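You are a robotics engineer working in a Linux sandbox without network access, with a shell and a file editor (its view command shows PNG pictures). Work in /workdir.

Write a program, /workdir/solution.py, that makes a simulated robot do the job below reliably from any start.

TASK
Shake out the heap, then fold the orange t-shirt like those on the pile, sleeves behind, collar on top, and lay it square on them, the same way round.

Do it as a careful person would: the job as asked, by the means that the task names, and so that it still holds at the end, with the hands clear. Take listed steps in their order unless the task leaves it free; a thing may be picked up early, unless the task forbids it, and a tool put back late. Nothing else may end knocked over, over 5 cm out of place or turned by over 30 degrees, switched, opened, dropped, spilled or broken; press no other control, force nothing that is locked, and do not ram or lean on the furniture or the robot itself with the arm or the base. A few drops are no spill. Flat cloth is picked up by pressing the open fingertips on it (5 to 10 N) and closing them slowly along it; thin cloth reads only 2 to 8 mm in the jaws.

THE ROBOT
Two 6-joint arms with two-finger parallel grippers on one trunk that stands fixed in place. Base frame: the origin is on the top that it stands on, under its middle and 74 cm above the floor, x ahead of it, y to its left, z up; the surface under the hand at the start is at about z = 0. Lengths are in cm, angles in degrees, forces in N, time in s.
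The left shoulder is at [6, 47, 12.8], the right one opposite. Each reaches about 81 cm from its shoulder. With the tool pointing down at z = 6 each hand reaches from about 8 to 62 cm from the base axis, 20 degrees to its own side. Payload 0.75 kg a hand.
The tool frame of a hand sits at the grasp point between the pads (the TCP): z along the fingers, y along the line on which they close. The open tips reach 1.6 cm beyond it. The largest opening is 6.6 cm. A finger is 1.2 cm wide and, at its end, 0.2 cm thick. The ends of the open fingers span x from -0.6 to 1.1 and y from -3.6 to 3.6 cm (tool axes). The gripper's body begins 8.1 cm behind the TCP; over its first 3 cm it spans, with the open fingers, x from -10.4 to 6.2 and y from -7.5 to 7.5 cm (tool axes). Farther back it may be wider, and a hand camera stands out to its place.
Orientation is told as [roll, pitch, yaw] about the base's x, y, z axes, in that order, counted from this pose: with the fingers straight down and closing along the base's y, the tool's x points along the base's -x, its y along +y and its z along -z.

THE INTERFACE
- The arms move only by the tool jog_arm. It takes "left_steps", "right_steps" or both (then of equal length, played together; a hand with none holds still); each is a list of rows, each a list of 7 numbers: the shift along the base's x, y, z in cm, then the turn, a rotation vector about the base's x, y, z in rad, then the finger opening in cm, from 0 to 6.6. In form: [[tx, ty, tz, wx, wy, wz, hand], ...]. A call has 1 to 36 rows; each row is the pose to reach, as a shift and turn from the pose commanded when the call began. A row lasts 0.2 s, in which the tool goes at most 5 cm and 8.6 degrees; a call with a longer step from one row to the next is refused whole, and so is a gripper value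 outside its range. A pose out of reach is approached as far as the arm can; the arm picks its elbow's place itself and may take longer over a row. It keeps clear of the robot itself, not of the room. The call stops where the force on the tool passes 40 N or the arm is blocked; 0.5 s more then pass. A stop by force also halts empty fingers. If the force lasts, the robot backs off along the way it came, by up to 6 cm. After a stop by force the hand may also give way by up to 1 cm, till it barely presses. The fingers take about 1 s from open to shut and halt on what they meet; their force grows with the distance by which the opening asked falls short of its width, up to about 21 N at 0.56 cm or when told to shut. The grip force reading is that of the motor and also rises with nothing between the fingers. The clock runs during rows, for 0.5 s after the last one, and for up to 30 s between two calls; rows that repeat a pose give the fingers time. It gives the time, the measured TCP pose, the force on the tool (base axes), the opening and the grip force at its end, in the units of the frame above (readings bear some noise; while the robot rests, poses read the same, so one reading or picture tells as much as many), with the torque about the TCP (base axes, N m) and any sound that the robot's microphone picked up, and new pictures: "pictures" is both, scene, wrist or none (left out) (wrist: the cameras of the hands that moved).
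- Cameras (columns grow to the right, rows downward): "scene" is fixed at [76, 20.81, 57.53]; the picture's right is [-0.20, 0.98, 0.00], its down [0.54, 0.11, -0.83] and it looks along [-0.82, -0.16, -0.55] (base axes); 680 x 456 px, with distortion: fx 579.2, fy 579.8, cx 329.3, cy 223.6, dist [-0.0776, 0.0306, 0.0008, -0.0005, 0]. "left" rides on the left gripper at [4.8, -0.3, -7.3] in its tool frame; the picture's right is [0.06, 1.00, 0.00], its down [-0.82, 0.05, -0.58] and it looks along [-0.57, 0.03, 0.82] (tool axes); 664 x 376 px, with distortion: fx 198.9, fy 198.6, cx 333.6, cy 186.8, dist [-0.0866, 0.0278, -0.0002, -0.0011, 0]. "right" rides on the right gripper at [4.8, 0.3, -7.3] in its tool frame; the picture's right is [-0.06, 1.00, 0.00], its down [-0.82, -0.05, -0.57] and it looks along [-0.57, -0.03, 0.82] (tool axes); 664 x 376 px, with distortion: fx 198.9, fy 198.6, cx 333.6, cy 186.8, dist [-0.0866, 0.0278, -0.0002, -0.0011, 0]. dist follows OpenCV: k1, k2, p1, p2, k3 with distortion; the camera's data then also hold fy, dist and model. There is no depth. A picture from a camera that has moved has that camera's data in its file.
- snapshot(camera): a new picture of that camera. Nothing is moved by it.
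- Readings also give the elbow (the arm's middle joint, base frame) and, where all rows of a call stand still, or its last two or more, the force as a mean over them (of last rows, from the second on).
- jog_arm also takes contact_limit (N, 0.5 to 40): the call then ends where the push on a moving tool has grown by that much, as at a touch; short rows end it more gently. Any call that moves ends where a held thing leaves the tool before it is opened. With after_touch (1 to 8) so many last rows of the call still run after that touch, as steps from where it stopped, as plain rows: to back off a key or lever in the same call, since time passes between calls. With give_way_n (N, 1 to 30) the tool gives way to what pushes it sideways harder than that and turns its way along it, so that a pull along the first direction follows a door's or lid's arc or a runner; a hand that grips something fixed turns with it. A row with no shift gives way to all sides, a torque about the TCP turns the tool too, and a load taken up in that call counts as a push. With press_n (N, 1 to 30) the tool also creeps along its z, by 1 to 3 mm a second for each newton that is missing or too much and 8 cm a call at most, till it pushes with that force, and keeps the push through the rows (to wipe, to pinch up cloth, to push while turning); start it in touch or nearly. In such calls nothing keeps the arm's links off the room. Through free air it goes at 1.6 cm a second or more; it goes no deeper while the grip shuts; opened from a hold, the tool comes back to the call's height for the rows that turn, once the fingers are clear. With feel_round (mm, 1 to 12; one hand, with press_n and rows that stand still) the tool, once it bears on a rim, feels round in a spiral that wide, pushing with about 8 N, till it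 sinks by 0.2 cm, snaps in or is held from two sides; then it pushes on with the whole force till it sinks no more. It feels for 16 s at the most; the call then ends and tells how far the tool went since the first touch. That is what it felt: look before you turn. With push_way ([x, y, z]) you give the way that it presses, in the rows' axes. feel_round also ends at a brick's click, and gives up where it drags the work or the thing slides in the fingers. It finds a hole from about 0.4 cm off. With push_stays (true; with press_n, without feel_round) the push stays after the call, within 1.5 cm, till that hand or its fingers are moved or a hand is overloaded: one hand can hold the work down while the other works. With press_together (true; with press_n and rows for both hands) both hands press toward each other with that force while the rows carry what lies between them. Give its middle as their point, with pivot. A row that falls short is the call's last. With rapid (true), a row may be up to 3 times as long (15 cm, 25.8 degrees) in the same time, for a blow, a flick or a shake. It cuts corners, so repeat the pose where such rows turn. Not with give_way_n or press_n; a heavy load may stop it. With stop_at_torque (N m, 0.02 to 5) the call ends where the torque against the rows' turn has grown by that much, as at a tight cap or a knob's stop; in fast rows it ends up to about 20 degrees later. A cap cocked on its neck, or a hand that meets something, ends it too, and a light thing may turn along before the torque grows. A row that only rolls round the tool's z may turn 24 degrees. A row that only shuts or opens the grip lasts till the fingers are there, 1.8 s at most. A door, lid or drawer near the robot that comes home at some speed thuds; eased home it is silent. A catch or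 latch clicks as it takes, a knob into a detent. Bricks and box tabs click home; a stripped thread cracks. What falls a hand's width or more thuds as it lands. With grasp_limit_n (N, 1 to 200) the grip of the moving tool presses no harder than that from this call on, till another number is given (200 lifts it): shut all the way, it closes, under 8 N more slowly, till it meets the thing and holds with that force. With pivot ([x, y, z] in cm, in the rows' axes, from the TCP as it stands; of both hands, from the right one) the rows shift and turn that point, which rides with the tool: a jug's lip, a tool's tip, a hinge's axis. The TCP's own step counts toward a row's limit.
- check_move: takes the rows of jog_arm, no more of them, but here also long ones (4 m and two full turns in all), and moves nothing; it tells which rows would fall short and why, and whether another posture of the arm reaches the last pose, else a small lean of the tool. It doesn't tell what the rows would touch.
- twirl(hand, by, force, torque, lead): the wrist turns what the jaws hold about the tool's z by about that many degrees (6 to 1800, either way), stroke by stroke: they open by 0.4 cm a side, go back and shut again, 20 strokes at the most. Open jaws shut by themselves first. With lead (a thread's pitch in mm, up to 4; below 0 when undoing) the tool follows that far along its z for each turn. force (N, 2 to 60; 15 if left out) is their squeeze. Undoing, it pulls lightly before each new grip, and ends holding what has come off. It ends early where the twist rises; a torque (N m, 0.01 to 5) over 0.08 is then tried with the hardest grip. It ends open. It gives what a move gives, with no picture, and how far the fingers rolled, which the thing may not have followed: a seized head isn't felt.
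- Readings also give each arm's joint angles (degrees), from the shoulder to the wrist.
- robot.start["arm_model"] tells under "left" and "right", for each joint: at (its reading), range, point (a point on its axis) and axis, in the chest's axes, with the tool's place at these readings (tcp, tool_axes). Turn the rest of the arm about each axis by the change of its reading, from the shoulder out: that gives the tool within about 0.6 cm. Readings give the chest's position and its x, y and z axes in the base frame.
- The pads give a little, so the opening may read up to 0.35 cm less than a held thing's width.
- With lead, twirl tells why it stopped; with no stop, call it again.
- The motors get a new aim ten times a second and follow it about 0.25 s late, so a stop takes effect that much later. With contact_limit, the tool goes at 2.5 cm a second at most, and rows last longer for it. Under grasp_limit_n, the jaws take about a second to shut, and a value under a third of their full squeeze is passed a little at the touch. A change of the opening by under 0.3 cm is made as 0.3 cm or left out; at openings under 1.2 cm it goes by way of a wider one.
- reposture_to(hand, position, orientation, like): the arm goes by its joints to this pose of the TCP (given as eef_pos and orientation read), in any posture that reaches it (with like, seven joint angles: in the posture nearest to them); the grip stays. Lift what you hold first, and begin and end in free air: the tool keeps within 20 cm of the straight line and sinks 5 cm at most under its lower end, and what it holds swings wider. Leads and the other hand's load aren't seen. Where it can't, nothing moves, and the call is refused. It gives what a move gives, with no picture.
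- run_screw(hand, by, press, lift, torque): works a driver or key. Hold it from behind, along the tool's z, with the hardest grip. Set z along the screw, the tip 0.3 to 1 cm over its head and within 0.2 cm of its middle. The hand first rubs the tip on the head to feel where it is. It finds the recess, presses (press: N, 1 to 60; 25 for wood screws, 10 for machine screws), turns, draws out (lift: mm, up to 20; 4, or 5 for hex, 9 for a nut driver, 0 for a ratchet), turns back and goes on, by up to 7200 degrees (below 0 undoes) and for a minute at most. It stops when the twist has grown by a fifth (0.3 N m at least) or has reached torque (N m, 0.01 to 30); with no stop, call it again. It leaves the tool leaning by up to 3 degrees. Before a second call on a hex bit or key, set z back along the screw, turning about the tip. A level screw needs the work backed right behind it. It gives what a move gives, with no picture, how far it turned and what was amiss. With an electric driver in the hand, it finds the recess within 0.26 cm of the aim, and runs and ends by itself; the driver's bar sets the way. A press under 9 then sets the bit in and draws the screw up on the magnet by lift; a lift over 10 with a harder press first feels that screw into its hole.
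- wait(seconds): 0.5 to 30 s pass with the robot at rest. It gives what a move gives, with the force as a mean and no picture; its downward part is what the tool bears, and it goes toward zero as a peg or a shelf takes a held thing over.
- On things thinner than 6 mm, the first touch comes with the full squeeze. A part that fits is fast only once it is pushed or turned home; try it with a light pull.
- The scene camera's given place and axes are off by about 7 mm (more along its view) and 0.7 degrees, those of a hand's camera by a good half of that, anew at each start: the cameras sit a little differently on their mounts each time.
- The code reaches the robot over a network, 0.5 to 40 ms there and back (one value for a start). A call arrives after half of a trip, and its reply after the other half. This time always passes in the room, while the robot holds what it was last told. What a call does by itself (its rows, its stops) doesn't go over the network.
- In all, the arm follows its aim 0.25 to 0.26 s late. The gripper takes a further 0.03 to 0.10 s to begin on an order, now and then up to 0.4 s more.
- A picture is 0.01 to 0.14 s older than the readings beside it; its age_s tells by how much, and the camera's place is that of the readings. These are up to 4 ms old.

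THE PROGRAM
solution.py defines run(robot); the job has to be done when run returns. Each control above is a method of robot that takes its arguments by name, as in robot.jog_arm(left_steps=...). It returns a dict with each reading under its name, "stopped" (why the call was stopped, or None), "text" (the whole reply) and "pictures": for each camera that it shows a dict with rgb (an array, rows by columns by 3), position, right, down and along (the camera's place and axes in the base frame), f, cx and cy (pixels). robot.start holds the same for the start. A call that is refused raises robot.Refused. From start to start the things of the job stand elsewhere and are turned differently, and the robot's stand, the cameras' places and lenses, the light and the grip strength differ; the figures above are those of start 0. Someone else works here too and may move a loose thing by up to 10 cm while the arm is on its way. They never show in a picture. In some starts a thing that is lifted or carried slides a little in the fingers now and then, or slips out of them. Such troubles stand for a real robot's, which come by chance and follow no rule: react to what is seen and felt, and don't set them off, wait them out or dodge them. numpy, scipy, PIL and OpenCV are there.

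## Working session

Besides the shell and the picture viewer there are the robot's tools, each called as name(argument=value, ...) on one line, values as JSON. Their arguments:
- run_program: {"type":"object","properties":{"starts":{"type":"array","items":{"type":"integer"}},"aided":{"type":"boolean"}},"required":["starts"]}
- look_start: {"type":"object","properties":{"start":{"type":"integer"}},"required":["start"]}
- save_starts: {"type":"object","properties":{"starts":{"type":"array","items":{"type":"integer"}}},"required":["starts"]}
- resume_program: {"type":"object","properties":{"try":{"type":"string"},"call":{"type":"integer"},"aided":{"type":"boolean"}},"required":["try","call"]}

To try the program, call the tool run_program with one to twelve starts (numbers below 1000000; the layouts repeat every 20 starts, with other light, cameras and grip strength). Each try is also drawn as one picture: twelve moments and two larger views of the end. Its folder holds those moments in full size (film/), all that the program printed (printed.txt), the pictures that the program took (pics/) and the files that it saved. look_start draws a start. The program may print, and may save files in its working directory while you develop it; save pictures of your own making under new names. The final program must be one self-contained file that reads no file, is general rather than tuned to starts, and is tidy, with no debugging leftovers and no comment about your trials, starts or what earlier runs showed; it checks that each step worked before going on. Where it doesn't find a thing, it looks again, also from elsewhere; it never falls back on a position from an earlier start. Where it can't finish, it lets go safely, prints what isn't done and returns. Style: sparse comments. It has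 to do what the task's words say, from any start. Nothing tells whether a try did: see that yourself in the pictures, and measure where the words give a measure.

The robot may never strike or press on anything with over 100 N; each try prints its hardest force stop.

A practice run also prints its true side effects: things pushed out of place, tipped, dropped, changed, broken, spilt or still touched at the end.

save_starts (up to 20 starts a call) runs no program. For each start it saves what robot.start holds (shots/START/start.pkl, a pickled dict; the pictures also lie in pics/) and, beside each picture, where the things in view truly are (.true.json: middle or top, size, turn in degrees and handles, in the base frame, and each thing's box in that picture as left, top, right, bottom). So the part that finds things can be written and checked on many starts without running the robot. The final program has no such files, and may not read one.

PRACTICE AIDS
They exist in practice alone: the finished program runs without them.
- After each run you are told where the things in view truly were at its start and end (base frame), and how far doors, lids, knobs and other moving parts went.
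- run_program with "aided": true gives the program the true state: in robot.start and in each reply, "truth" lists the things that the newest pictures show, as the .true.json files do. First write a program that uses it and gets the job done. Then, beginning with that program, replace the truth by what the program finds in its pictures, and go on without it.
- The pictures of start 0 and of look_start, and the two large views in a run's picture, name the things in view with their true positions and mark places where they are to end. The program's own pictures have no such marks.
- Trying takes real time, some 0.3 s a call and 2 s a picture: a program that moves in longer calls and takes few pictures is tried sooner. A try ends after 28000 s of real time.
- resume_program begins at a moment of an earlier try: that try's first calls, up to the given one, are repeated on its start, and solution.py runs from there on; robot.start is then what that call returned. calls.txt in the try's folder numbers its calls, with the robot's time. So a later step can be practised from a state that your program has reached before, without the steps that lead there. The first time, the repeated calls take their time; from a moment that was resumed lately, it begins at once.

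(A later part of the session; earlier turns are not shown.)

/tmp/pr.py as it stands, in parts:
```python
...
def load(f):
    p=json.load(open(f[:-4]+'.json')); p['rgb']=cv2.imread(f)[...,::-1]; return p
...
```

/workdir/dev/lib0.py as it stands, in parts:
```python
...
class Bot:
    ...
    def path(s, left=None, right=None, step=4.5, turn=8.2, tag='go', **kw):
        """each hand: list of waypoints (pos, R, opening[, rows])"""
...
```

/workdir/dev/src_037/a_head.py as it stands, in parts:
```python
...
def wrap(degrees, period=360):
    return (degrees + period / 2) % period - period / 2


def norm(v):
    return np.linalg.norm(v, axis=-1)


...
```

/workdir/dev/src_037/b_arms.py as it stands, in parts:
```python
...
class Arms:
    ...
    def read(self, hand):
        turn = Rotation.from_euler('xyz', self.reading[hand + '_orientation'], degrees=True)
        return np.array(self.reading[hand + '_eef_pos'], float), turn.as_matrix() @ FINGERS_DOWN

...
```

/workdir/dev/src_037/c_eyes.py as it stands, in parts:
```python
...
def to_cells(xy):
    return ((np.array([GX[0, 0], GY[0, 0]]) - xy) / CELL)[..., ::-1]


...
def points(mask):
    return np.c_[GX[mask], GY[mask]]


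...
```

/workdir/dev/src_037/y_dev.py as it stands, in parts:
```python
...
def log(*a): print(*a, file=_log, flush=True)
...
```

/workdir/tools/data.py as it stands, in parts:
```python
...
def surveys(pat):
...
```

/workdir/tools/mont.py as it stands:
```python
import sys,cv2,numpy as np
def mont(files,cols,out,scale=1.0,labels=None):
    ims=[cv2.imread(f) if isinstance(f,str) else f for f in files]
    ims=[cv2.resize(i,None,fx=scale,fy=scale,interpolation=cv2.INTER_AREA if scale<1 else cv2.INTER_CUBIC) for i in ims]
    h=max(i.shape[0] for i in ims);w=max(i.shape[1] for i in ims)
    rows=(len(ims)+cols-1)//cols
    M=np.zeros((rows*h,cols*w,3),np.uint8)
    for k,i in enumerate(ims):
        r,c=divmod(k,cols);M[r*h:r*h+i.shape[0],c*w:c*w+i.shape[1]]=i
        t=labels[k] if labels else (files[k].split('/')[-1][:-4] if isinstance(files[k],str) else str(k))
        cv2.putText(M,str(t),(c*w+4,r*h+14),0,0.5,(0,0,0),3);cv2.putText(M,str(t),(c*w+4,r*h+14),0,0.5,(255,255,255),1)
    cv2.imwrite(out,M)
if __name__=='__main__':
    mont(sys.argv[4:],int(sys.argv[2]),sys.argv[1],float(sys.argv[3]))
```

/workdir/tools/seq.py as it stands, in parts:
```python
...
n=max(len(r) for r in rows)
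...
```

View /workdir/v/b.png

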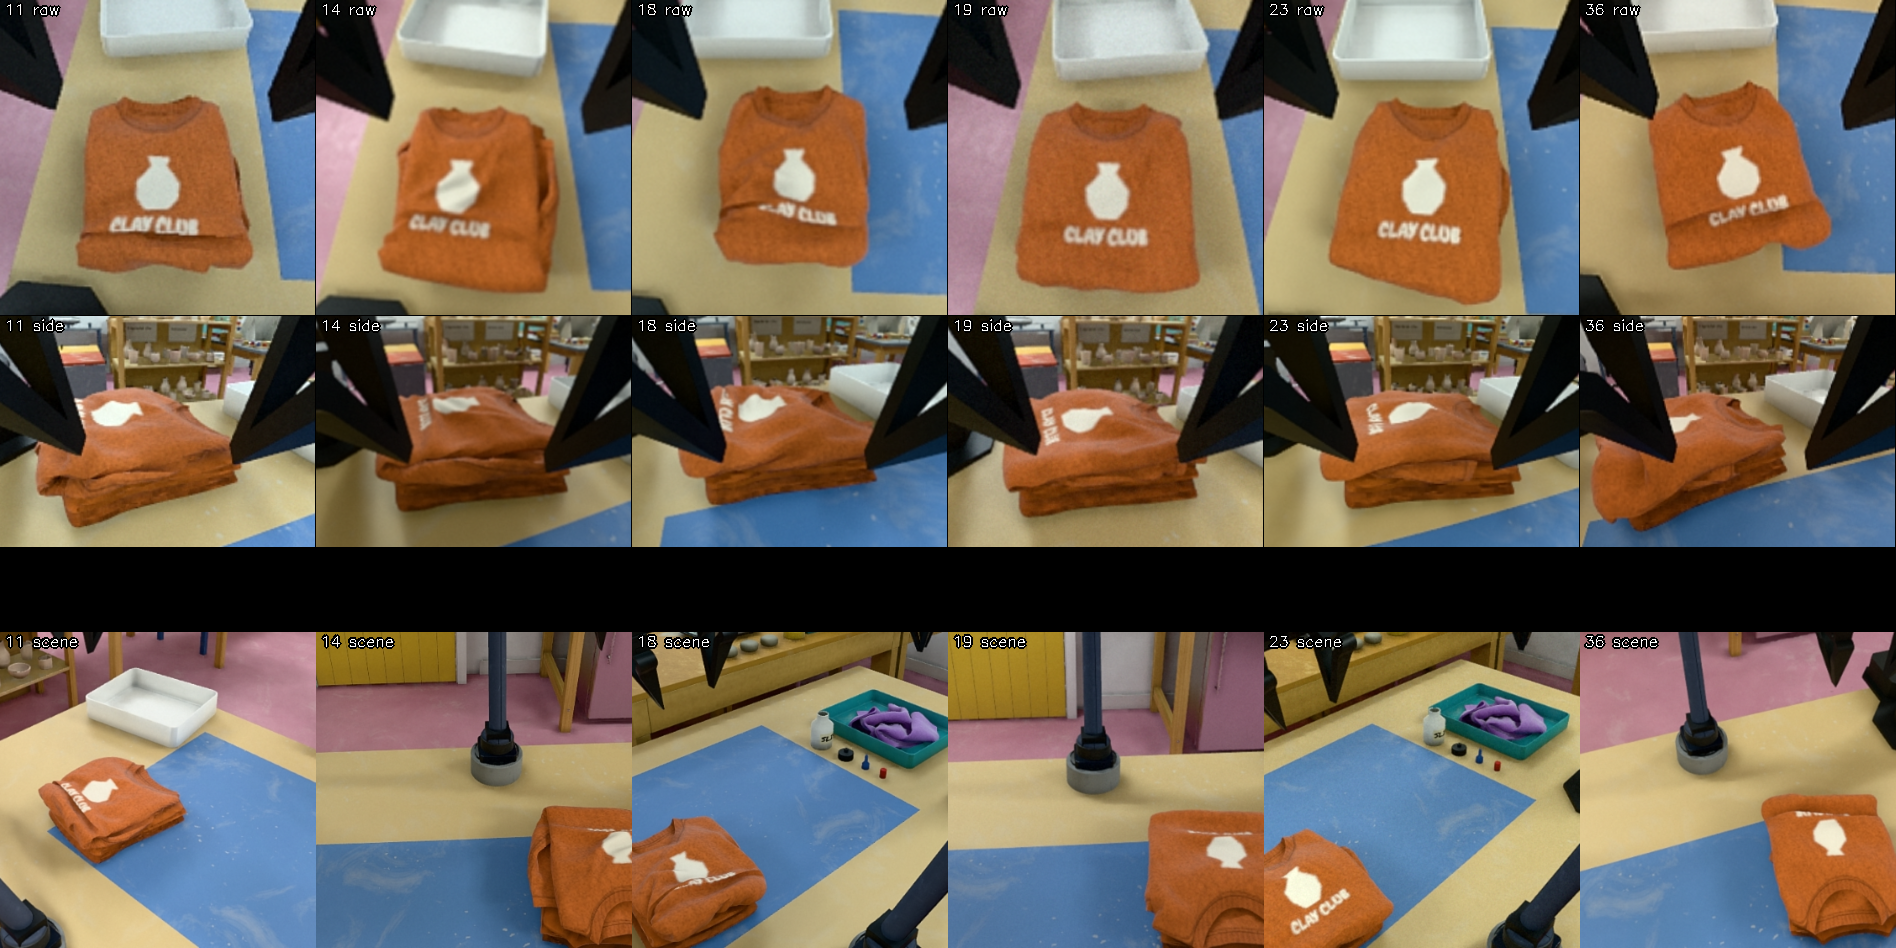

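```bash
cd /workdir && python3 - <<'P'
exec(open('/workdir/tools/data.py').read())
L=[('036',0,65,93,100),('036',9,55,83,90),('036',1,42,70,77),('037',11,54,82,89),('037',10,54,82,90),('037',14,96,131,138),('037',15,43,71,78),('037',19,55,90,97)]
ims=[];n=[]
for j in (2,3,4):
  for r in L:
    d='runs/%s_start%d/o%03d'%(r[0],r[1],r[j]); im=cv2.imread(d+'.png'); D=pickle.load(open(d+'.pkl','rb')); c=points(D['mask']).mean(0); y0=int(to_cells(c)[0])
    w=95 if j==2 else 75
    im=im[45:330,y0-95:y0+95] if j<4 else im[int(to_cells(c)[1])-80:int(to_cells(c)[1])+80,y0-95:y0+95]
    g=cv2.cvtColor(im,cv2.COLOR_BGR2LAB); g[...,0]=cv2.createCLAHE(2.5,(3,3)).apply(g[...,0]); ims.append(cv2.cvtColor(g,cv2.COLOR_LAB2BGR)); n.append('%s/%d'%r[:2])
mont(ims,8,'v/a.png',1.25,n)
P
for r in 036_start0 036_start9 037_start11 037_start10 037_start14; do echo $r; grep -B9 -m1 '^FOLD' runs/$r/log.txt | grep -E 'spread|draw_down|let_go' | tail -3 | cut -c1-170; done; python3 tools/seq.py '037*' 0.6 >/dev/null; cp v/a.png /tmp/x.png
```

```text
036_start0
#60 [spread] t=169.4 r=1271 n=1 l [30.2 12.1 45.1] [  0 -53 -86] F[ 4 -3  5] w0.53 | r [ 29.6 -14.2  46.7] [ -2 -55  88] F[4 3 3] w0.38
#62 [spread] t=177.0 r=1323 n=24 l [55.5 13.   2. ] [ -1 -14 -86] F[-9  5  0] w0.53 | r [ 56.  -13.6   2.2] [  0 -16  87] F[-9 -5  0] w0.38
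#63 [let_go] t=179.7 r=1336 n=8 l [57.8 13.3 12.3] [  6 -18 -86] F[13 -8  1] w3.01 | r [ 58.5 -14.6  12.5] [ -4 -23  87] F[13  6  2] w2.97
036_start9
#50 [spread] t=143.7 r=1087 n=1 l [30.   3.9 46.8] [ -8 -57 -76] F[ 6 -7  7] w0.36 | r [ 31.  -21.4  45.7] [ -5 -54  90] F[6 1 5] w0.34
#52 [spread] t=151.8 r=1148 n=25 l [56.2  4.3  2.4] [  8 -23 -82] F[-10   8   2] w0.34 | r [ 55.9 -21.3   1.9] [ -2 -15  90] F[-8 -3  4] w0.34
#53 [let_go] t=154.3 r=1164 n=7 l [58.7  5.2 12.5] [ 20 -26 -83] F[ 6 -4 -1] w3.04 | r [ 58.2 -22.2  12.3] [ -1 -15  89] F[-5 -2 -4] w3.04
037_start11
#50 [draw_down] t=154.1 r=904 n=19 l [37.3  8.3 15.9] [  1 -26 -86] F[-5  4 -2] w0.38 | r [ 37.3 -17.   14.9] [  3 -26  85] F[-4 -3 -1] w0.42
#51 [draw_down] t=155.9 r=916 n=6 l [54.3  7.6  2.8] [  2 -16 -87] F[-10   8   0] w0.38 | r [ 54.3 -16.8   2.1] [  2 -16  85] F[-7 -4  2] w0.42
#52 [let_go] t=158.3 r=930 n=7 l [56.5  8.2 13.4] [ 11 -21 -87] F[14 -9  3] w2.99 | r [ 56.6 -17.8  12.2] [  2 -16  86] F[ 2  1 -4] w3.02
037_start10
#50 [draw_down] t=144.0 r=797 n=20 l [37.3  9.4 15. ] [  2 -23 -87] F[-4  4 -1] w0.38 | r [ 37.5 -17.4  14.5] [ -2 -24  90] F[-5 -3 -2] w0.42
#51 [draw_down] t=146.1 r=813 n=6 l [54.3  9.3  1.7] [  2 -14 -87] F[-10   7   2] w0.38 | r [ 54.1 -17.4   1.8] [ -2 -14  90] F[-9 -4  4] w0.42
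#52 [let_go] t=148.4 r=831 n=7 l [57.  10.1 12.1] [ 12 -16 -87] F[12 -8  2] w2.96 | r [ 57.2 -18.2  13.2] [ -1 -14  89] F[-11  -5  -2] w3.0
037_start14
#92 [draw_down] t=291.3 r=1800 n=20 l [37.3  9.8 14.5] [  2 -24 -90] F[-4  3 -2] w0.32 | r [ 37.5 -17.4  16.1] [  3 -26  82] F[-4 -2 -2] w0.29
#93 [draw_down] t=293.3 r=1813 n=6 l [54.1  8.9  2. ] [  2 -14 -90] F[-10   7   0] w0.32 | r [ 54.7 -17.6   2.8] [  2 -17  81] F[-7 -3  0] w0.29
#94 [let_go] t=295.6 r=1826 n=7 l [56.4  9.5 12.3] [ 11 -18 -90] F[12 -8  2] w3.02 | r [ 56.9 -18.4  12.9] [  2 -16  82] F[ 3  2 -3] w2.99
```

View /tmp/x.png

```text
read_image /tmp/x.png failed: ret.returncode=1, ret.stderr=b'convert: the picture is 4320x2232 pixels; each side may be at most 4096\n'
```

```bash
cd /workdir && cat > tools/three.py <<'P'
# usage: three.py RUN:start:flat:strip:packet ...
exec(open('/workdir/tools/data.py').read())
L=[a.split(':') for a in sys.argv[1:]]
ims=[];n=[]
for j in (2,3,4):
  for r in L:
    d='runs/%s_start%s/o%03d'%(r[0],r[1],int(r[j])); im=cv2.imread(d+'.png'); D=pickle.load(open(d+'.pkl','rb')); c=points(D['mask']).mean(0); y0=int(to_cells(c)[0])
    im=im[55:325,y0-95:y0+95] if j<4 else im[int(to_cells(c)[1])-80:int(to_cells(c)[1])+80,y0-95:y0+95]
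    g=cv2.cvtColor(im,cv2.COLOR_BGR2LAB); g[...,0]=cv2.createCLAHE(2.5,(3,3)).apply(g[...,0]); ims.append(cv2.cvtColor(g,cv2.COLOR_LAB2BGR)); n.append('%s/%s'%tuple(r[:2]))
mont(ims,len(L),'v/b.png',1.25,n)
P
python3 tools/three.py 036:0:65:93:100 036:9:55:83:90 036:1:42:70:77 037:11:54:82:89 037:10:54:82:90 037:14:96:131:138 037:15:43:71:78 037:19:55:90:97
```

```text
(no output)
```

View /workdir/v/b.png

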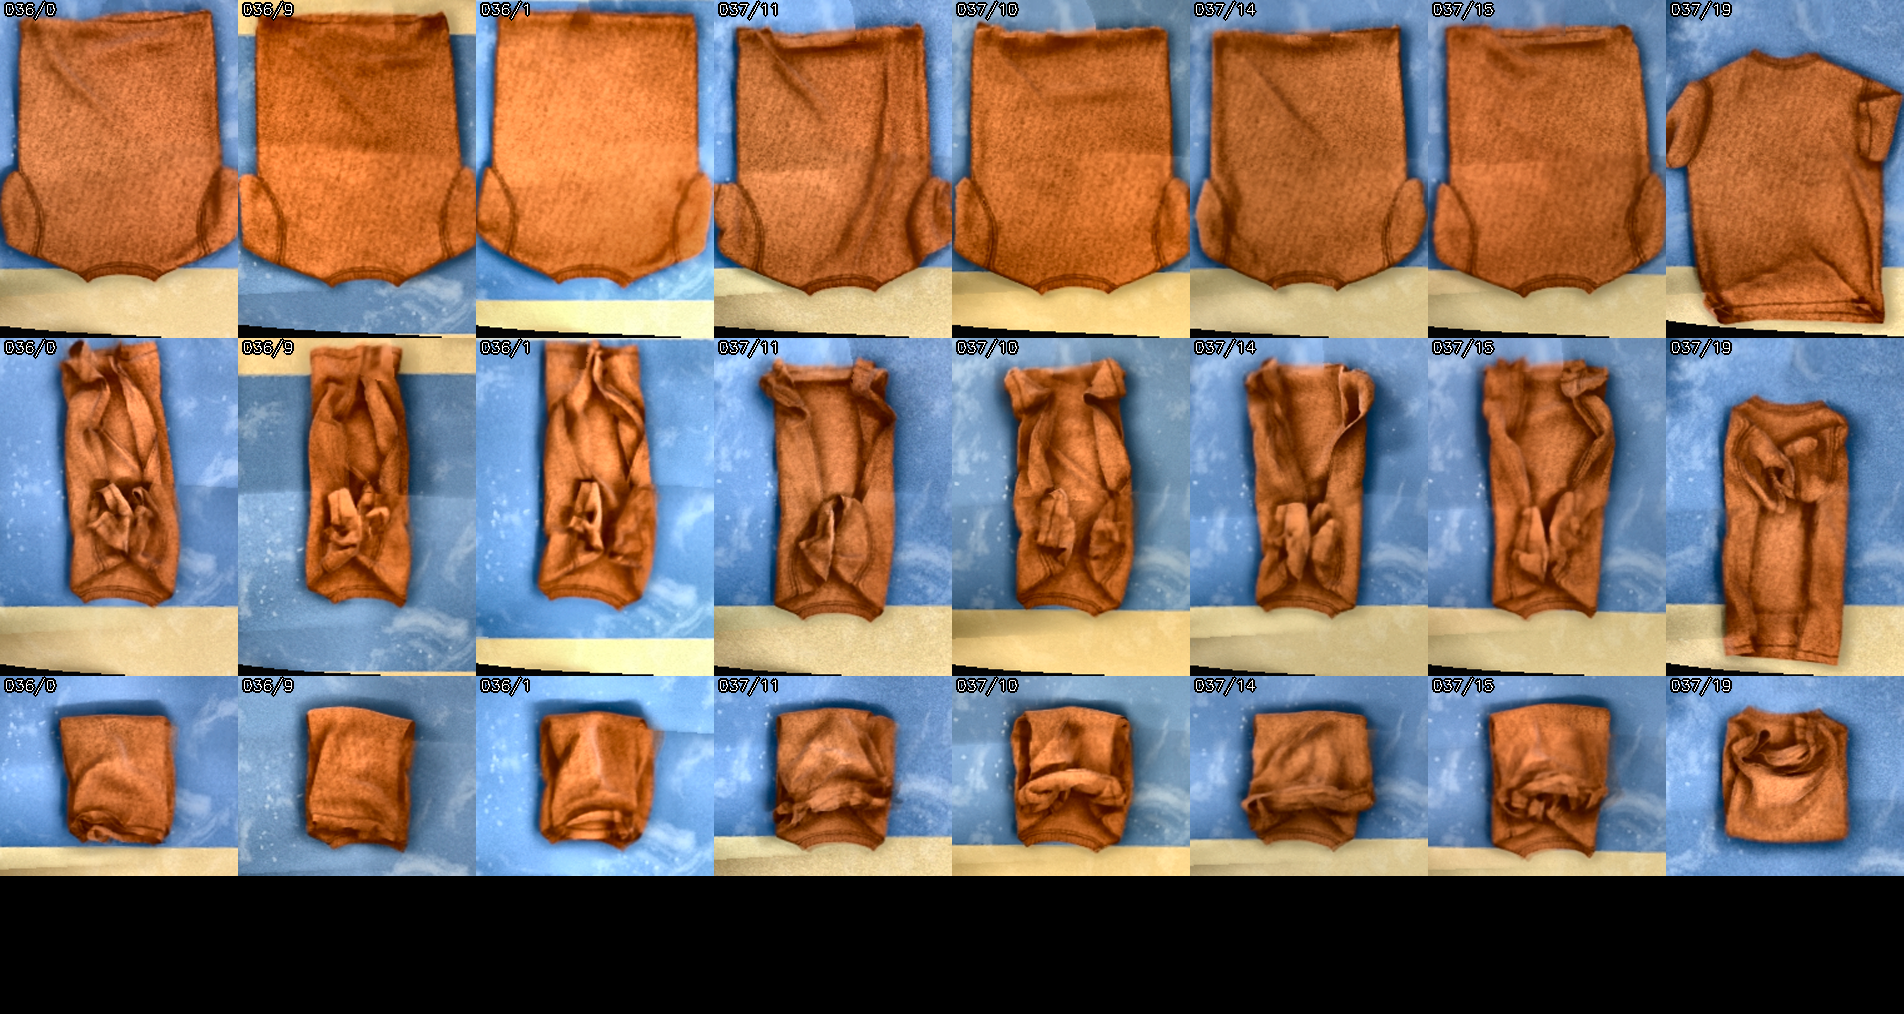

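```bash
cd /workdir && ls runs/037_start11/pics | head -8; python3 - <<'P'
import sys,cv2,glob
sys.path[:0]=['tools']
from mont import mont
ims=[];n=[]
for r,k,c in [('036',0,65),('036',9,55),('036',1,42),('036',4,53),('036',6,41),('036',8,42),('037',11,54),('037',10,54),('037',14,96),('037',15,43),('037',5,55),('037',33,44)]:
    for cc in (c-1,c):
        f=glob.glob(f'runs/{r}_start{k}/pics/{cc:03d}_left.png')
        if cc==c-1 and f: ims.append(cv2.imread(f[0])[60:260,90:400][::-1,::-1]); n.append(f'{r}/{k}')
mont(ims,6,'v/b.png',1.0,n)
P
for r in 036_start0 036_start9 036_start1 036_start4 037_start11 037_start10 037_start14 037_start15; do echo $r; grep -B18 -m1 '^FOLD' runs/$r/log.txt | grep -E 'set_down|pinch' | head -2 | cut -c1-170; done
```

```text
000_left.json
000_left.png
000_right.json
000_right.png
000_scene.json
000_scene.png
001_scene.json
001_scene.png
036_start0
#54 [set_down] t=157.2 r=1171 n=17 l [47.4 16.8  1.9] [ -2   1 -85] F[0 0 2] w4.51 | r [ 50.8 -10.3   2.7] [ 1 -9 97] F[1 1 2] w4.48
#55 [pinch] t=162.1 r=1211 n=8 l [47.6 16.8  1.7] [ -1   1 -85] F[ 2 -1  8] w0.59 | r [50.7 -9.9  1.9] [ 1 -9 98] F[0 0 6] w0.45
036_start9
#43 [set_down] t=128.7 r=962 n=16 l [49.8  4.9  2.9] [ -4 -20 -85] F[ 2 -2  2] w4.6 | r [ 47.9 -22.1   1.9] [ 0  0 88] F[1 2 2] w4.62
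#44 [pinch] t=133.4 r=1001 n=8 l [49.5  4.2  2.3] [ -4 -20 -84] F[1 0 4] w0.84 | r [ 47.7 -21.8   1.7] [ 0  0 88] F[-4 -2  2] w0.7
036_start1
#31 [set_down] t=87.9 r=724 n=17 l [49.1  7.6  2.1] [ -4 -10 -95] F[0 0 2] w4.5 | r [ 43.8 -18.7   2.8] [ 0  0 77] F[1 0 2] w4.5
#32 [pinch] t=97.3 r=786 n=8 l [48.8  7.3  2.1] [ -4 -10 -95] F[-2  0  7] w0.39 | r [ 43.7 -18.6   1.7] [ 0  0 77] F[0 0 6] w0.86
036_start4
#42 [set_down] t=130.0 r=989 n=16 l [49.8 11.8  1.7] [ -1   2 -90] F[ 4 -1  9] w4.6 | r [ 50.1 -15.1   1.7] [ 0  3 94] F[0 0 5] w4.6
#43 [pinch] t=134.8 r=1031 n=8 l [49.4 11.6  1.8] [ -2   2 -91] F[-3  2  2] w0.4 | r [ 49.8 -14.8   1.7] [ 0  3 94] F[3 3 7] w0.63
037_start11
#42 [set_down] t=133.9 r=754 n=18 l [50.1  4.4  3. ] [   0  -24 -103] F[ 1 -1  2] w4.5 | r [ 45.7 -21.4   2.4] [ 3  0 78] F[0 2 2] w4.48
#43 [pinch] t=139.6 r=799 n=8 l [50.3  3.8  1.9] [   0  -24 -102] F[-5  4  8] w0.7 | r [ 45.4 -21.1   1.9] [ 3  0 78] F[-1  0  4] w0.43
037_start10
#42 [set_down] t=123.0 r=652 n=17 l [49.2  9.6  2.6] [  0   2 -96] F[ 1 -2  3] w4.47 | r [ 47.6 -18.1   1.6] [ 0  1 88] F[ 2  2 14] w4.54
#43 [pinch] t=129.4 r=696 n=8 l [49.4  9.5  1.8] [  1   2 -96] F[ 4 -4  8] w0.29 | r [ 47.3 -17.8   1.7] [ 0  1 89] F[1 1 8] w0.76
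037_start14
#84 [set_down] t=271.3 r=1657 n=17 l [48.8 12.7  2.5] [  0   1 -88] F[ 0 -1  2] w4.48 | r [ 51.1 -14.6   2.9] [ 3 -1 92] F[0 0 2] w4.5
#85 [pinch] t=276.5 r=1694 n=8 l [48.9 12.7  1.7] [  0   1 -88] F[-3  4  5] w0.34 | r [ 51.2 -14.5   1.9] [ 3 -1 92] F[0 0 8] w0.32
037_start15
#31 [set_down] t=91.8 r=512 n=18 l [51.9  7.3  2.6] [  -3  -26 -101] F[ 2 -1  3] w4.48 | r [ 47.5 -18.6   3.2] [ 0 -1 78] F[1 0 2] w4.48
#32 [pinch] t=96.7 r=553 n=8 l [51.9  6.7  2.4] [  -3  -27 -101] F[-7  5  7] w0.42 | r [ 47.4 -18.4   1.8] [ 0 -1 79] F[1 2 7] w0.67
```

View /workdir/v/b.png

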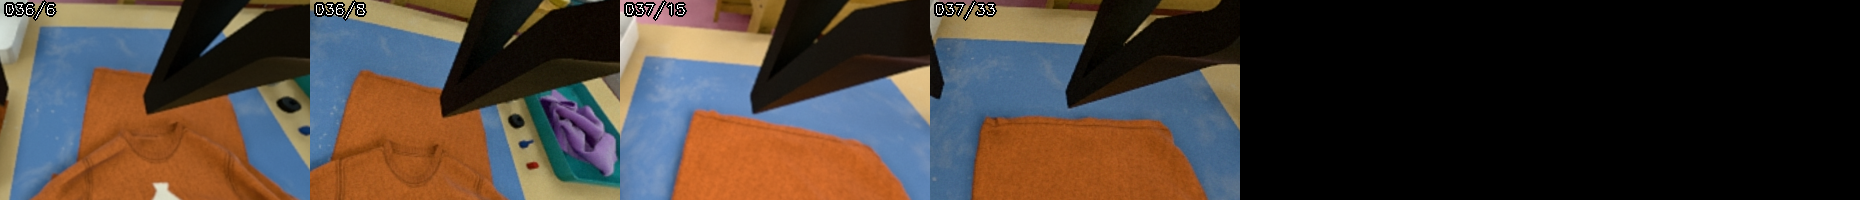

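```bash
cd /workdir && ls runs/037_start11/pics | grep png | tr '\n' ' ' | cut -c1-600; echo; head -c 400 runs/037_start11/pics/010_left.json; echo; sed -n '50,56p' runs/037_start11/calls.txt | cut -c1-160; grep -n -B4 -m1 '^FOLD' runs/037_start11/log.txt | cut -c1-150
```

```text
000_left.png 000_right.png 000_scene.png 001_scene.png 002_left.png 002_right.png 003_left.png 003_right.png 004_left.png 004_right.png 006_left.png 007_left.png 008_left.png 008_right.png 010_left.png 010_right.png 022_left.png 022_right.png 024_left.png 024_right.png 040_left.png 040_right.png 042_left.png 042_right.png 058_left.png 058_right.png 059_left.png 059_right.png 071_left.png 071_right.png 075_left.png 075_right.png 076_left.png 076_right.png 084_left.png 084_right.png 085_left.png 085_right.png 092_left.png 092_right.png 093_left.png 093_right.png 101_left.png 101_right.png 102_le

{"position": [34.81, 9.68, 31.45], "right": [-0.0586, 0.9941, -0.0912], "down": [0.7632, 0.1035, 0.6379], "along": [0.6435, -0.0322, -0.7647], "f": 198.9, "cx": 333.6, "cy": 186.8, "fy": 198.6, "dist": [-0.0866, 0.0278, -0.0002, -0.0011, 0], "model": "radial", "age_s": 0.049}
50 154.1 s jog_arm
51 155.9 s jog_arm
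52 158.3 s jog_arm
53 161.6 s jog_arm
54 163.5 s jog_arm
55 167.8 s jog_arm
56 171.8 s jog_arm
62-STEP 4 hem
63-#53 [look] t=161.6 r=936 n=13 l [41.   9.1 25.3] [-1 -6  0] F[ 4 -4  0] w6.59 | r [ 46.1 -17.9  24.2] [-2  2  1] F[ 3  2 -1] w6.6
64-#54 [look] t=163.5 r=940 n=7 l [24.8  9.4 32.9] [-1 -2  1] F[ 2 -3  0] w6.59 | r [ 17.6 -18.1  32.2] [0 0 0] F[1 5 3] w6.6
65-SURVEY o054 area 1301 up 0 score 0.74 [  34.6   -4.4 -179.6] flaws 4 0 (0.88, 3.3)
66:FOLD [  1.  -16.    9.4   1. ]
```

```bash
cd /workdir && cat >> tools/data.py <<'P'
def pics(run,k):
    """call number -> picture file stem"""
    d=f'/workdir/runs/{run}_start{k}'; L=open(d+'/log.txt').read().split('\n')
    calls=[int(re.match(r'#(\d+)',l).group(1)) for l,nx in zip(L,L[1:]) if l.startswith('#') and ('[look]' in l or nx.startswith('WATCH'))]
    stems=sorted({f[:f.rindex('_')] for f in glob.glob(d+'/pics/*_left.png')},key=lambda s:int(s.split('/')[-1]))[1:]
    return dict(zip(calls,stems))
P
python3 - <<'P'
exec(open('/workdir/tools/data.py').read())
ims=[];n=[]
for r,k,c in [('036',0,65),('036',9,55),('036',1,42),('036',4,53),('036',6,41),('036',8,42),('037',11,54),('037',10,54),('037',14,96),('037',15,43),('037',5,55),('037',33,44)]:
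    ims.append(cv2.imread(pics(r,k)[c-1]+'_left.png')[60:220,190:490][::-1,::-1]); n.append(f'{r}/{k}')
mont(ims,6,'v/b.png',1.05,n)
P
```

```text
(no output)
```

View /workdir/v/b.png

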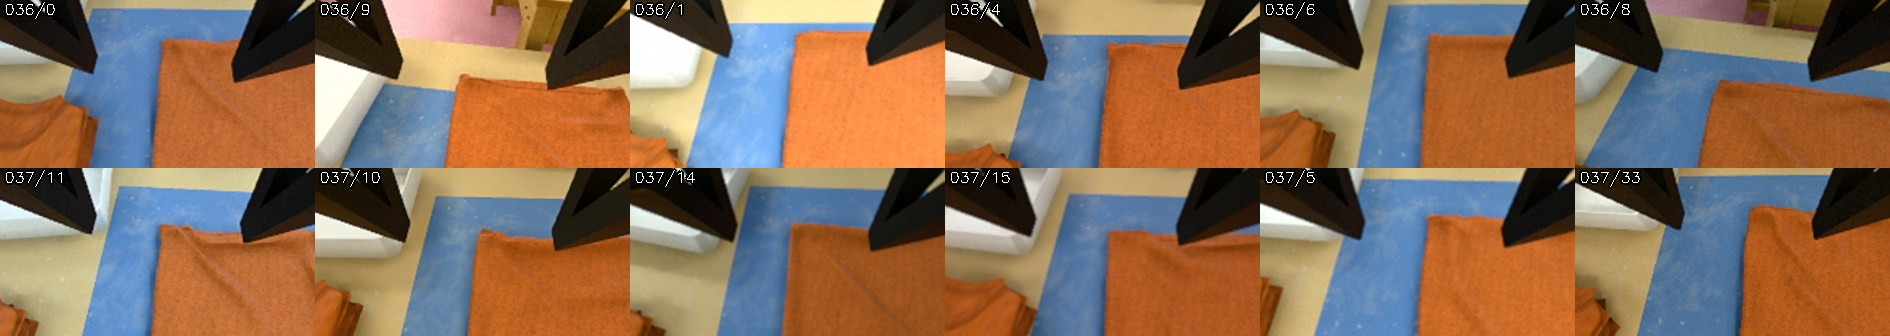

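```bash
cd /workdir && python3 - <<'P'
exec(open('/workdir/tools/data.py').read())
np.set_printoptions(precision=1,suppress=True,linewidth=200)
for D in surveys('036 037'):
    if D['score']>.55 and abs(wrap(D['pose'][2]-180))<15 and D['kind'] in('spread',) or (D['name'][:2]=='37' and D['score']>.55 and abs(wrap(D['pose'][2]-180))<15):
        T=D['truth']; K=np.array(T['own_corners'][:2]); q=points(D['mask']); mid=q[np.abs(q[:,1]-K[:,1].mean())<5]
        print(D['name'],'up',int(D['print']),'hem',K[0],K[1],'w %.1f'%norm(K[0]-K[1]),'neck %.1f'%T['neck'][0],'len %.1f'%(K[:,0].mean()-T['neck'][0]),'seen end %.1f'%mid[:,0].max(),'top',T['top_z'],T['lies_open'])
P
```

```text
36.0 053 up 0 hem [49.  17.6  0.6] [ 52.6 -12.3   1. ] w 30.1 neck 27.2 len 23.6 seen end 52.2 top 4.8 0.72
36.0 065 up 0 hem [57.1 13.1  0.4] [ 58.3 -15.3   0.2] w 28.4 neck 17.0 len 40.7 seen end 59.0 top 3.2 0.9
36.1 042 up 0 hem [57.3 15.7  0.2] [ 56.8 -15.    0.2] w 30.7 neck 16.6 len 40.4 seen end 59.0 top 2.4 0.91
36.2 030 up 1 hem [ 51.2 -18.2   1.2] [48.8 13.2  0.4] w 31.5 neck 15.8 len 34.2 seen end 51.2 top 4.1 0.81
36.3 041 up 0 hem [ 52.4 -18.    0.8] [49.  12.7  1.1] w 30.9 neck 30.1 len 20.6 seen end 51.6 top 2.9 0.72
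36.3 053 up 1 hem [ 58.  -19.2   0.2] [58.2 10.3  0.7] w 29.5 neck 16.6 len 41.5 seen end 58.8 top 3.3 0.91
36.3 094 up 1 hem [ 57.9 -19.1   0.2] [57.8 11.1  0.3] w 30.2 neck 17.4 len 40.4 seen end 58.6 top 2.6 0.86
36.4 041 up 0 hem [51.5 13.2  1.2] [ 50.8 -16.    0.4] w 29.2 neck 30.8 len 20.3 seen end 52.0 top 4.4 0.71
36.4 053 up 0 hem [58.4 12.1  0.8] [ 58.  -17.4   0.2] w 29.5 neck 16.8 len 41.4 seen end 59.2 top 4.0 0.9
36.4 150 up 0 hem [58.2 12.7  0.2] [ 57.1 -17.9   0.4] w 30.6 neck 16.3 len 41.4 seen end 57.8 top 2.8 0.88
36.6 041 up 0 hem [57.9 14.7  0.3] [ 59.3 -15.1   0.2] w 29.8 neck 16.9 len 41.7 seen end 57.8 top 2.5 0.9
36.6 184 up 0 hem [57.1 15.4  0.5] [ 56.7 -14.8   0.2] w 30.2 neck 17.6 len 39.3 seen end 57.8 top 2.8 0.85
36.7 041 up 0 hem [ 53.  -19.3   0.2] [52.  10.9  1.3] w 30.2 neck 31.6 len 20.9 seen end 53.0 top 5.0 0.69
36.7 053 up 1 hem [ 57.7 -18.5   0.2] [59.7  9.8  0.8] w 28.4 neck 17.3 len 41.4 seen end 57.8 top 3.7 0.89
36.8 042 up 0 hem [58.8  4.8  0.2] [ 57.2 -25.7   0.2] w 30.5 neck 16.8 len 41.2 seen end 59.6 top 2.8 0.93
36.9 055 up 0 hem [58.9  6.6  0.2] [ 59.  -23.    0.8] w 29.6 neck 16.9 len 42.1 seen end 59.2 top 2.7 0.91
36.9 169 up 0 hem [59.6  3.9  0.2] [ 59.  -24.8   0.2] w 28.7 neck 18.0 len 41.3 seen end 58.4 top 2.9 0.86
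36.12 066 up 1 hem [ 57.2 -25.    0.2] [58.7  5.1  0.7] w 30.1 neck 17.1 len 40.9 seen end 58.0 top 3.0 0.92
36.12 178 up 0 hem [51.9  7.3  0.2] [ 52.  -24.5   0.2] w 31.8 neck 14.8 len 37.2 seen end 52.0 top 3.4 0.85
36.13 067 up 1 hem [ 57.9 -14.    0.2] [58.1 14.5  0.5] w 28.5 neck 17.4 len 40.6 seen end 58.4 top 3.3 0.88
36.16 041 up 1 hem [ 56.6 -22.9   0.3] [58.6  7.8  0.2] w 30.8 neck 16.8 len 40.8 seen end 57.8 top 3.3 0.9
36.16 077 up 1 hem [ 56.  -20.    0.2] [56.2  7.4  0.2] w 27.4 neck 16.8 len 39.3 seen end 58.0 top 3.5 0.88
36.16 113 up 1 hem [ 58.6 -20.2   0.2] [57.2  6.8  0.2] w 27.0 neck 17.2 len 40.7 seen end 58.0 top 3.3 0.89
36.16 149 up 1 hem [ 57.8 -21.3   0.2] [56.6  8.5  0.2] w 29.8 neck 17.0 len 40.2 seen end 57.6 top 3.8 0.91
37.5 042 up 0 hem [49.1 16.7  0.2] [ 50.3 -13.5   0.2] w 30.2 neck 31.1 len 18.6 seen end 50.4 top 3.5 0.67
37.5 055 up 0 hem [56.8 15.2  0.2] [ 55.8 -13.8   0.2] w 29.0 neck 15.3 len 41.0 seen end 56.4 top 3.1 0.91
37.10 041 up 0 hem [51.7 10.7  0.2] [ 48.6 -18.8   0.2] w 29.7 neck 30.4 len 19.8 seen end 51.2 top 4.3 0.69
37.10 054 up 0 hem [57.6 10.2  0.2] [ 54.9 -18.2   0.2] w 28.5 neck 15.7 len 40.5 seen end 56.4 top 3.5 0.87
37.11 041 up 0 hem [52.4  6.3  1. ] [ 46.3 -23.1   0.4] w 30.0 neck 28.7 len 20.6 seen end 51.2 top 4.1 0.69
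37.11 054 up 0 hem [56.5 10.7  0.7] [ 56.2 -17.7   0.2] w 28.4 neck 14.9 len 41.5 seen end 56.0 top 3.3 0.88
37.14 083 up 0 hem [51.3 15.2  0.2] [ 53.3 -16.2   1.2] w 31.5 neck 30.9 len 21.4 seen end 52.4 top 2.7 0.72
37.14 096 up 0 hem [55.6 10.9  0.3] [ 56.8 -18.9   1.1] w 29.8 neck 15.5 len 40.7 seen end 55.8 top 3.0 0.86
37.15 030 up 0 hem [53.3  8.5  0.4] [ 47.6 -19.9   0.2] w 29.0 neck 22.1 len 28.4 seen end 52.4 top 3.7 0.75
37.15 043 up 0 hem [55.6 10.8  0.2] [ 56.3 -17.3   0.2] w 28.1 neck 15.6 len 40.4 seen end 56.6 top 2.9 0.87
37.17 042 up 0 hem [55.5 10.9  0.2] [ 55.6 -17.4   0.2] w 28.3 neck 15.3 len 40.2 seen end 56.6 top 3.8 0.87
37.18 042 up 0 hem [ 51.3 -21.9   0.4] [49.6  9.9  0.9] w 31.8 neck 30.9 len 19.6 seen end 51.2 top 3.0 0.71
37.18 158 up 0 hem [52.3 12.2  0.2] [ 51.5 -18.    0.5] w 30.2 neck 20.3 len 31.6 seen end 52.4 top 3.7 0.81
37.18 171 up 0 hem [57.7  7.2  0.3] [ 57.4 -20.9   1. ] w 28.1 neck 15.9 len 41.6 seen end 58.0 top 3.1 0.86
37.23 041 up 0 hem [ 53.  -14.8   0.7] [47.  15.8  1.1] w 31.2 neck 30.2 len 19.8 seen end 51.4 top 3.6 0.7
37.24 056 up 0 hem [55.  11.1  0.2] [ 56.7 -17.3   0.2] w 28.5 neck 15.2 len 40.7 seen end 56.0 top 3.0 0.87
37.33 044 up 0 hem [56.1 13.4  0.2] [ 56.4 -12.9   0.2] w 26.3 neck 15.9 len 40.4 seen end 57.0 top 3.4 0.87
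37.36 078 up 0 hem [ 50.  -26.    0.2] [51.5  5.8  1.1] w 31.8 neck 30.3 len 20.4 seen end 51.2 top 3.1 0.73
```

```bash
cd /workdir && cat > tools/sides.py <<'P'
# usage: sides.py RUN:start:first:count ...  (surveys with marks)
exec(open('/workdir/tools/data.py').read())
ims=[];n=[]
for a in sys.argv[1:]:
    r,k,c,m=a.split(':'); fs=[f for f in sorted(glob.glob(f'runs/{r}_start{k}/o[0-9]*.pkl')) if int(f[-7:-4])>=int(c)][:int(m)]
    for f in fs:
        D=pickle.load(open(f,'rb')); im=cv2.imread(f[:-3]+'png'); c=lambda p: tuple(int(v) for v in np.round(to_cells(np.array(p[:2],float))))
        g=cv2.cvtColor(im,cv2.COLOR_BGR2LAB); g[...,0]=cv2.createCLAHE(2.5,(6,6)).apply(g[...,0]); im=cv2.cvtColor(g,cv2.COLOR_LAB2BGR)
        for mk in D['marks']: cv2.line(im,c(mk[1]-2*mk[2]),c(mk[1]+2*mk[2]),(255,255,255) if mk[0]=='left' else (255,255,0),2)
        y0=c([0,D['lane']])[0]; ims.append(im[55:325,y0-105:y0+105]); n.append(f'{r[1:]}/{k} {f[-7:-4]}')
mont(ims,int(os.environ.get('C',12)),'v/b.png',float(os.environ.get('S',.78)),n)
P
python3 tools/sides.py 037:24:56:12 036:0:65:3 036:9:55:3 036:1:42:3 036:4:53:3 037:11:54:3 037:10:54:3 037:14:96:3 037:15:43:3; grep -A7 -m2 '^FOLD' runs/036_start0/log.txt | cut -c1-120 | grep -v look;  grep -A7 -m2 '^FOLD' runs/037_start10/log.txt | cut -c1-120 | grep -v look
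```

```text
FOLD [  1.  -16.    8.7   1. ]
#66 [set_down] t=189.4 r=1349 n=14 l [27.7 35.8 28.4] [  0   2 -20] F[ 3 -2  3] w6.61 | r [ 52.9 -15.2   3.2] [1 0 7] F[
#67 [pinch] t=193.6 r=1371 n=8 r [ 52.7 -14.8   1.8] [1 0 7] F[4 3 7] w0.28
#68 [pinch] t=194.5 r=1378 n=2 r [ 52.3 -15.2   2.9] [0 2 7] F[-1  0 -3] w0.24
#69 [carry_over] t=197.1 r=1392 n=10 r [53.  -3.3  5.9] [ 13 -13   5] F[2 0 2] w0.24
#70 [let_go] t=199.4 r=1407 n=7 r [53.1 -0.8 15.9] [ 26 -24   1] F[10 10  1] w2.97
--
FOLD [ -1.  -16.    8.7   1. ]
#73 [set_down] t=207.7 r=1423 n=11 l [51.8 14.1  1.9] [ 1  0 -1] F[0 0 2] w3.92 | r [ 28.1 -36.6  28.3] [ 0  0 21] F[4 2
#74 [pinch] t=211.6 r=1451 n=8 l [51.6 13.6  1.7] [ 1  0 -1] F[ 2 -3  8] w0.24
#75 [pinch] t=212.6 r=1459 n=2 l [51.5 14.   2.9] [ 2  1 -1] F[-2  1 -2] w0.24
#76 [carry_over] t=215.1 r=1477 n=10 l [52.8  2.7  4.9] [ -9 -17   1] F[ 1 -1  2] w0.24
#77 [let_go] t=217.6 r=1494 n=7 l [53.2 -0.2 14.7] [-18 -31   4] F[ 6 -6  0] w3.04
FOLD [  1.  -16.    9.4   1. ]
#55 [set_down] t=157.7 r=852 n=13 l [28.4 33.  29.2] [  2   0 -19] F[ 3 -3  4] w6.57 | r [ 49.7 -20.    1.8] [-2 -1  4] 
#56 [pinch] t=161.5 r=882 n=8 r [ 49.6 -19.4   1.7] [-1 -1  4] F[ 5  5 10] w0.25
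#57 [pinch] t=162.4 r=889 n=2 r [ 49.2 -20.    2.5] [-3  1  4] F[ 0  1 -4] w0.23
#58 [carry_over] t=164.9 r=907 n=10 r [51.  -9.3  4.8] [ 0 -1  3] F[-1 -1  2] w0.23
#59 [let_go] t=167.3 r=922 n=7 r [51.5 -6.5 14.9] [ 16 -10   1] F[11  9  3] w3.04
--
FOLD [ -1.  -16.    9.4   1. ]
#62 [set_down] t=174.9 r=941 n=11 l [49.8  9.7  2.2] [  2 -10  -1] F[ 1 -1  3] w4.07 | r [ 28.8 -40.5  28. ] [-1  0 23] 
#63 [pinch] t=179.1 r=970 n=8 l [49.9  9.3  2. ] [  2 -11  -2] F[-6  4  8] w0.32
#64 [pinch] t=180.0 r=977 n=2 l [49.7 10.   2.7] [ 3 -9 -1] F[-3  2 -3] w0.32
#65 [carry_over] t=182.5 r=995 n=10 l [50.6 -1.1  5.4] [ -6 -24   0] F[ 1 -1  2] w0.32
#66 [let_go] t=185.1 r=1014 n=8 l [50.8 -3.6 15.6] [-20 -36   3] F[ 10 -12   2] w3.0
```

View /workdir/v/b.png

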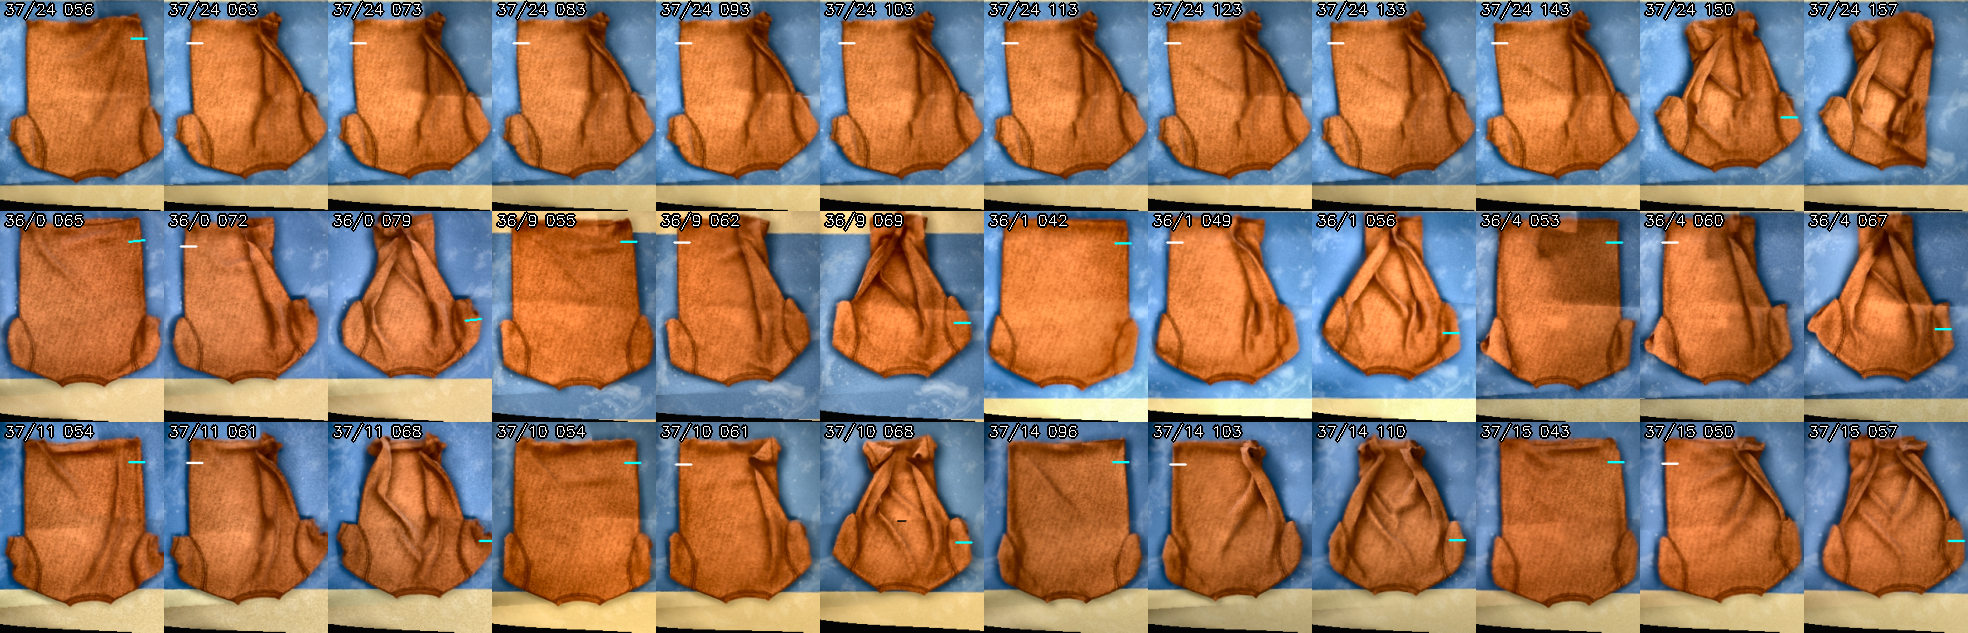

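```bash
cd /workdir && grep PLACES runs/037_start24/log.txt | cut -c1-140; grep -A9 -m3 '^FOLD' runs/037_start24/log.txt | cut -c1-130 | grep -v look | tail -20;  grep -A9 '^FOLD' runs/037_start24/log.txt | cut -c1-130 | grep -v look | tail -22 | head -9; python3 - <<'P'
exec(open('/workdir/tools/data.py').read())
D=pickle.load(open('runs/037_start24/o073.pkl','rb')); print(D['marks'][0], D['truth'])
P
```

```text
PLACES [37.6 -2.2  0.1 47.9 54.7] [ 0.9  0.5  1.1 -2.  -2.6  1.8] [-1.6  0.2 -0.2  4.3 -1.   0.7] Block(pose=array([29. , 31. ,  3.9]), leng
SURVEY o063 area 1106 up 0 [36.3 -3.6  5.4] [41.2 38.3] fill 0.70 (0.77, 5.4)
FOLD [ -1. -16.   9.   1.]
#64 [set_down] t=186.4 r=1083 n=11 l [49.3 10.2  3.6] [ 2 -9  0] F[ 1 -2  3] w3.96 | r [ 27.9 -40.1  28.6] [-3  1 22] F[3 2 2] w6.
#65 [pinch] t=195.1 r=1125 n=8 l [49.7 10.1  1.9] [  1 -10   0] F[-2  2  8] w0.0
#66 [pinch] t=196.1 r=1133 n=2 l [49.2 10.6  2.6] [ 3 -8  0] F[-1  1 -3] w0.0
#67 [pinch] t=197.6 r=1136 n=2 l [49.3 10.6  3.4] [ 3 -8  0] F[ 2 -2 -3] w4.0
#68 [set_down] t=199.5 r=1138 n=7 l [49.8  9.7  5.2] [  0 -10   1] F[2 0 3] w4.0 | r [ 27.9 -40.2  28.2] [-4  1 21] F[3 1 3] w6.6
#69 [pinch] t=203.1 r=1142 n=8 l [50.1  9.6  2.8] [  1 -10   0] F[-1  0  1] w0.0
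#70 [pinch] t=204.0 r=1146 n=2 l [49.7 10.   3.6] [ 2 -8  0] F[ 0  0 -4] w0.0
#71 [pinch] t=205.5 r=1147 n=2 l [49.8 10.   3.8] [ 2 -9  0] F[ 1 -1 -3] w4.0
--
FOLD [ -1. -16.   9.   1.]
#74 [set_down] t=213.3 r=1162 n=12 l [49.2 10.6  4.2] [ 1 -9  0] F[-2  1  1] w3.91 | r [ 27.7 -40.5  28.6] [-4  2 21] F[3 2 3] w6.
#75 [pinch] t=216.9 r=1171 n=8 l [49.6 10.6  1.9] [ 1 -9  0] F[0 0 3] w0.0
#76 [pinch] t=217.8 r=1177 n=2 l [49.1 11.   2.7] [ 3 -7  0] F[ 0  0 -3] w0.0
#77 [pinch] t=219.3 r=1179 n=2 l [49.2 10.9  3.5] [ 3 -7  0] F[ 2 -1 -3] w4.0
#78 [set_down] t=221.3 r=1181 n=7 l [50.1  9.9  5.6] [  0 -10   1] F[2 0 2] w4.0 | r [ 27.9 -40.3  28.1] [-4  1 21] F[3 0 3] w6.6
#79 [pinch] t=224.6 r=1184 n=8 l [50.2  9.9  3.1] [  1 -10   0] F[-3  3  1] w0.0
#80 [pinch] t=225.5 r=1185 n=2 l [50.  10.2  4.2] [ 2 -9  0] F[ 0  1 -3] w0.0
#81 [pinch] t=227.1 r=1186 n=2 l [50.1 10.1  4.3] [ 1 -9  1] F[ 6 -6 -2] w4.0
#136 [pinch] t=363.2 r=1514 n=2 l [48.6 12.7  2.4] [3 2 1] F[-1  0 -3] w0.05
#137 [pinch] t=364.5 r=1517 n=2 l [48.8 12.6  3.8] [2 2 1] F[ 0  0 -4] w4.05
#138 [set_down] t=366.4 r=1519 n=7 l [50.2 11.7  5.3] [ 1 -2  1] F[2 0 2] w4.05 | r [ 27.7 -40.2  28.2] [-4  1 22] F[ 0 -1  0] w6.
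#139 [pinch] t=370.0 r=1523 n=8 l [50.2 11.6  2.8] [ 1 -2  1] F[ 2 -2  1] w0.0
#140 [pinch] t=371.0 r=1525 n=2 l [49.6 12.1  3.5] [2 0 1] F[ 1 -1 -4] w0.0
#141 [pinch] t=372.5 r=1526 n=2 l [49.7 12.1  3.7] [ 2 -1  1] F[ 2 -2 -4] w4.0
--
FOLD [ -1. -16.   9.   1.]
#144 [set_down] t=379.8 r=1537 n=12 l [49.3 12.4  3.6] [1 0 1] F[ 0 -1  3] w4.14 | r [ 27.9 -39.9  28.3] [-4  2 21] F[2 1 2] w6.6
('left', array([50.019076  , 10.19590124]), array([0., 1.])) {'name': 'orange t-shirt', 'centre': [36.1, -4.5, 0.8], 'corners': [[56.4, -12.0, 1.1], [55.4, 11.2, 1.1], [19.1, 9.6, 1.4], [24.0, -21.9, 1.0]], 'top_z': 5.4, 'own_corners': [[55.2, 11.3, 0.2], [52.3, -12.2, 3.5], [27.1, -20.7, 0.3], [26.6, 11.9, 1.0]], 'lies_open': 0.78, 'neck': [16.7, -8.2, 0.2]}
```

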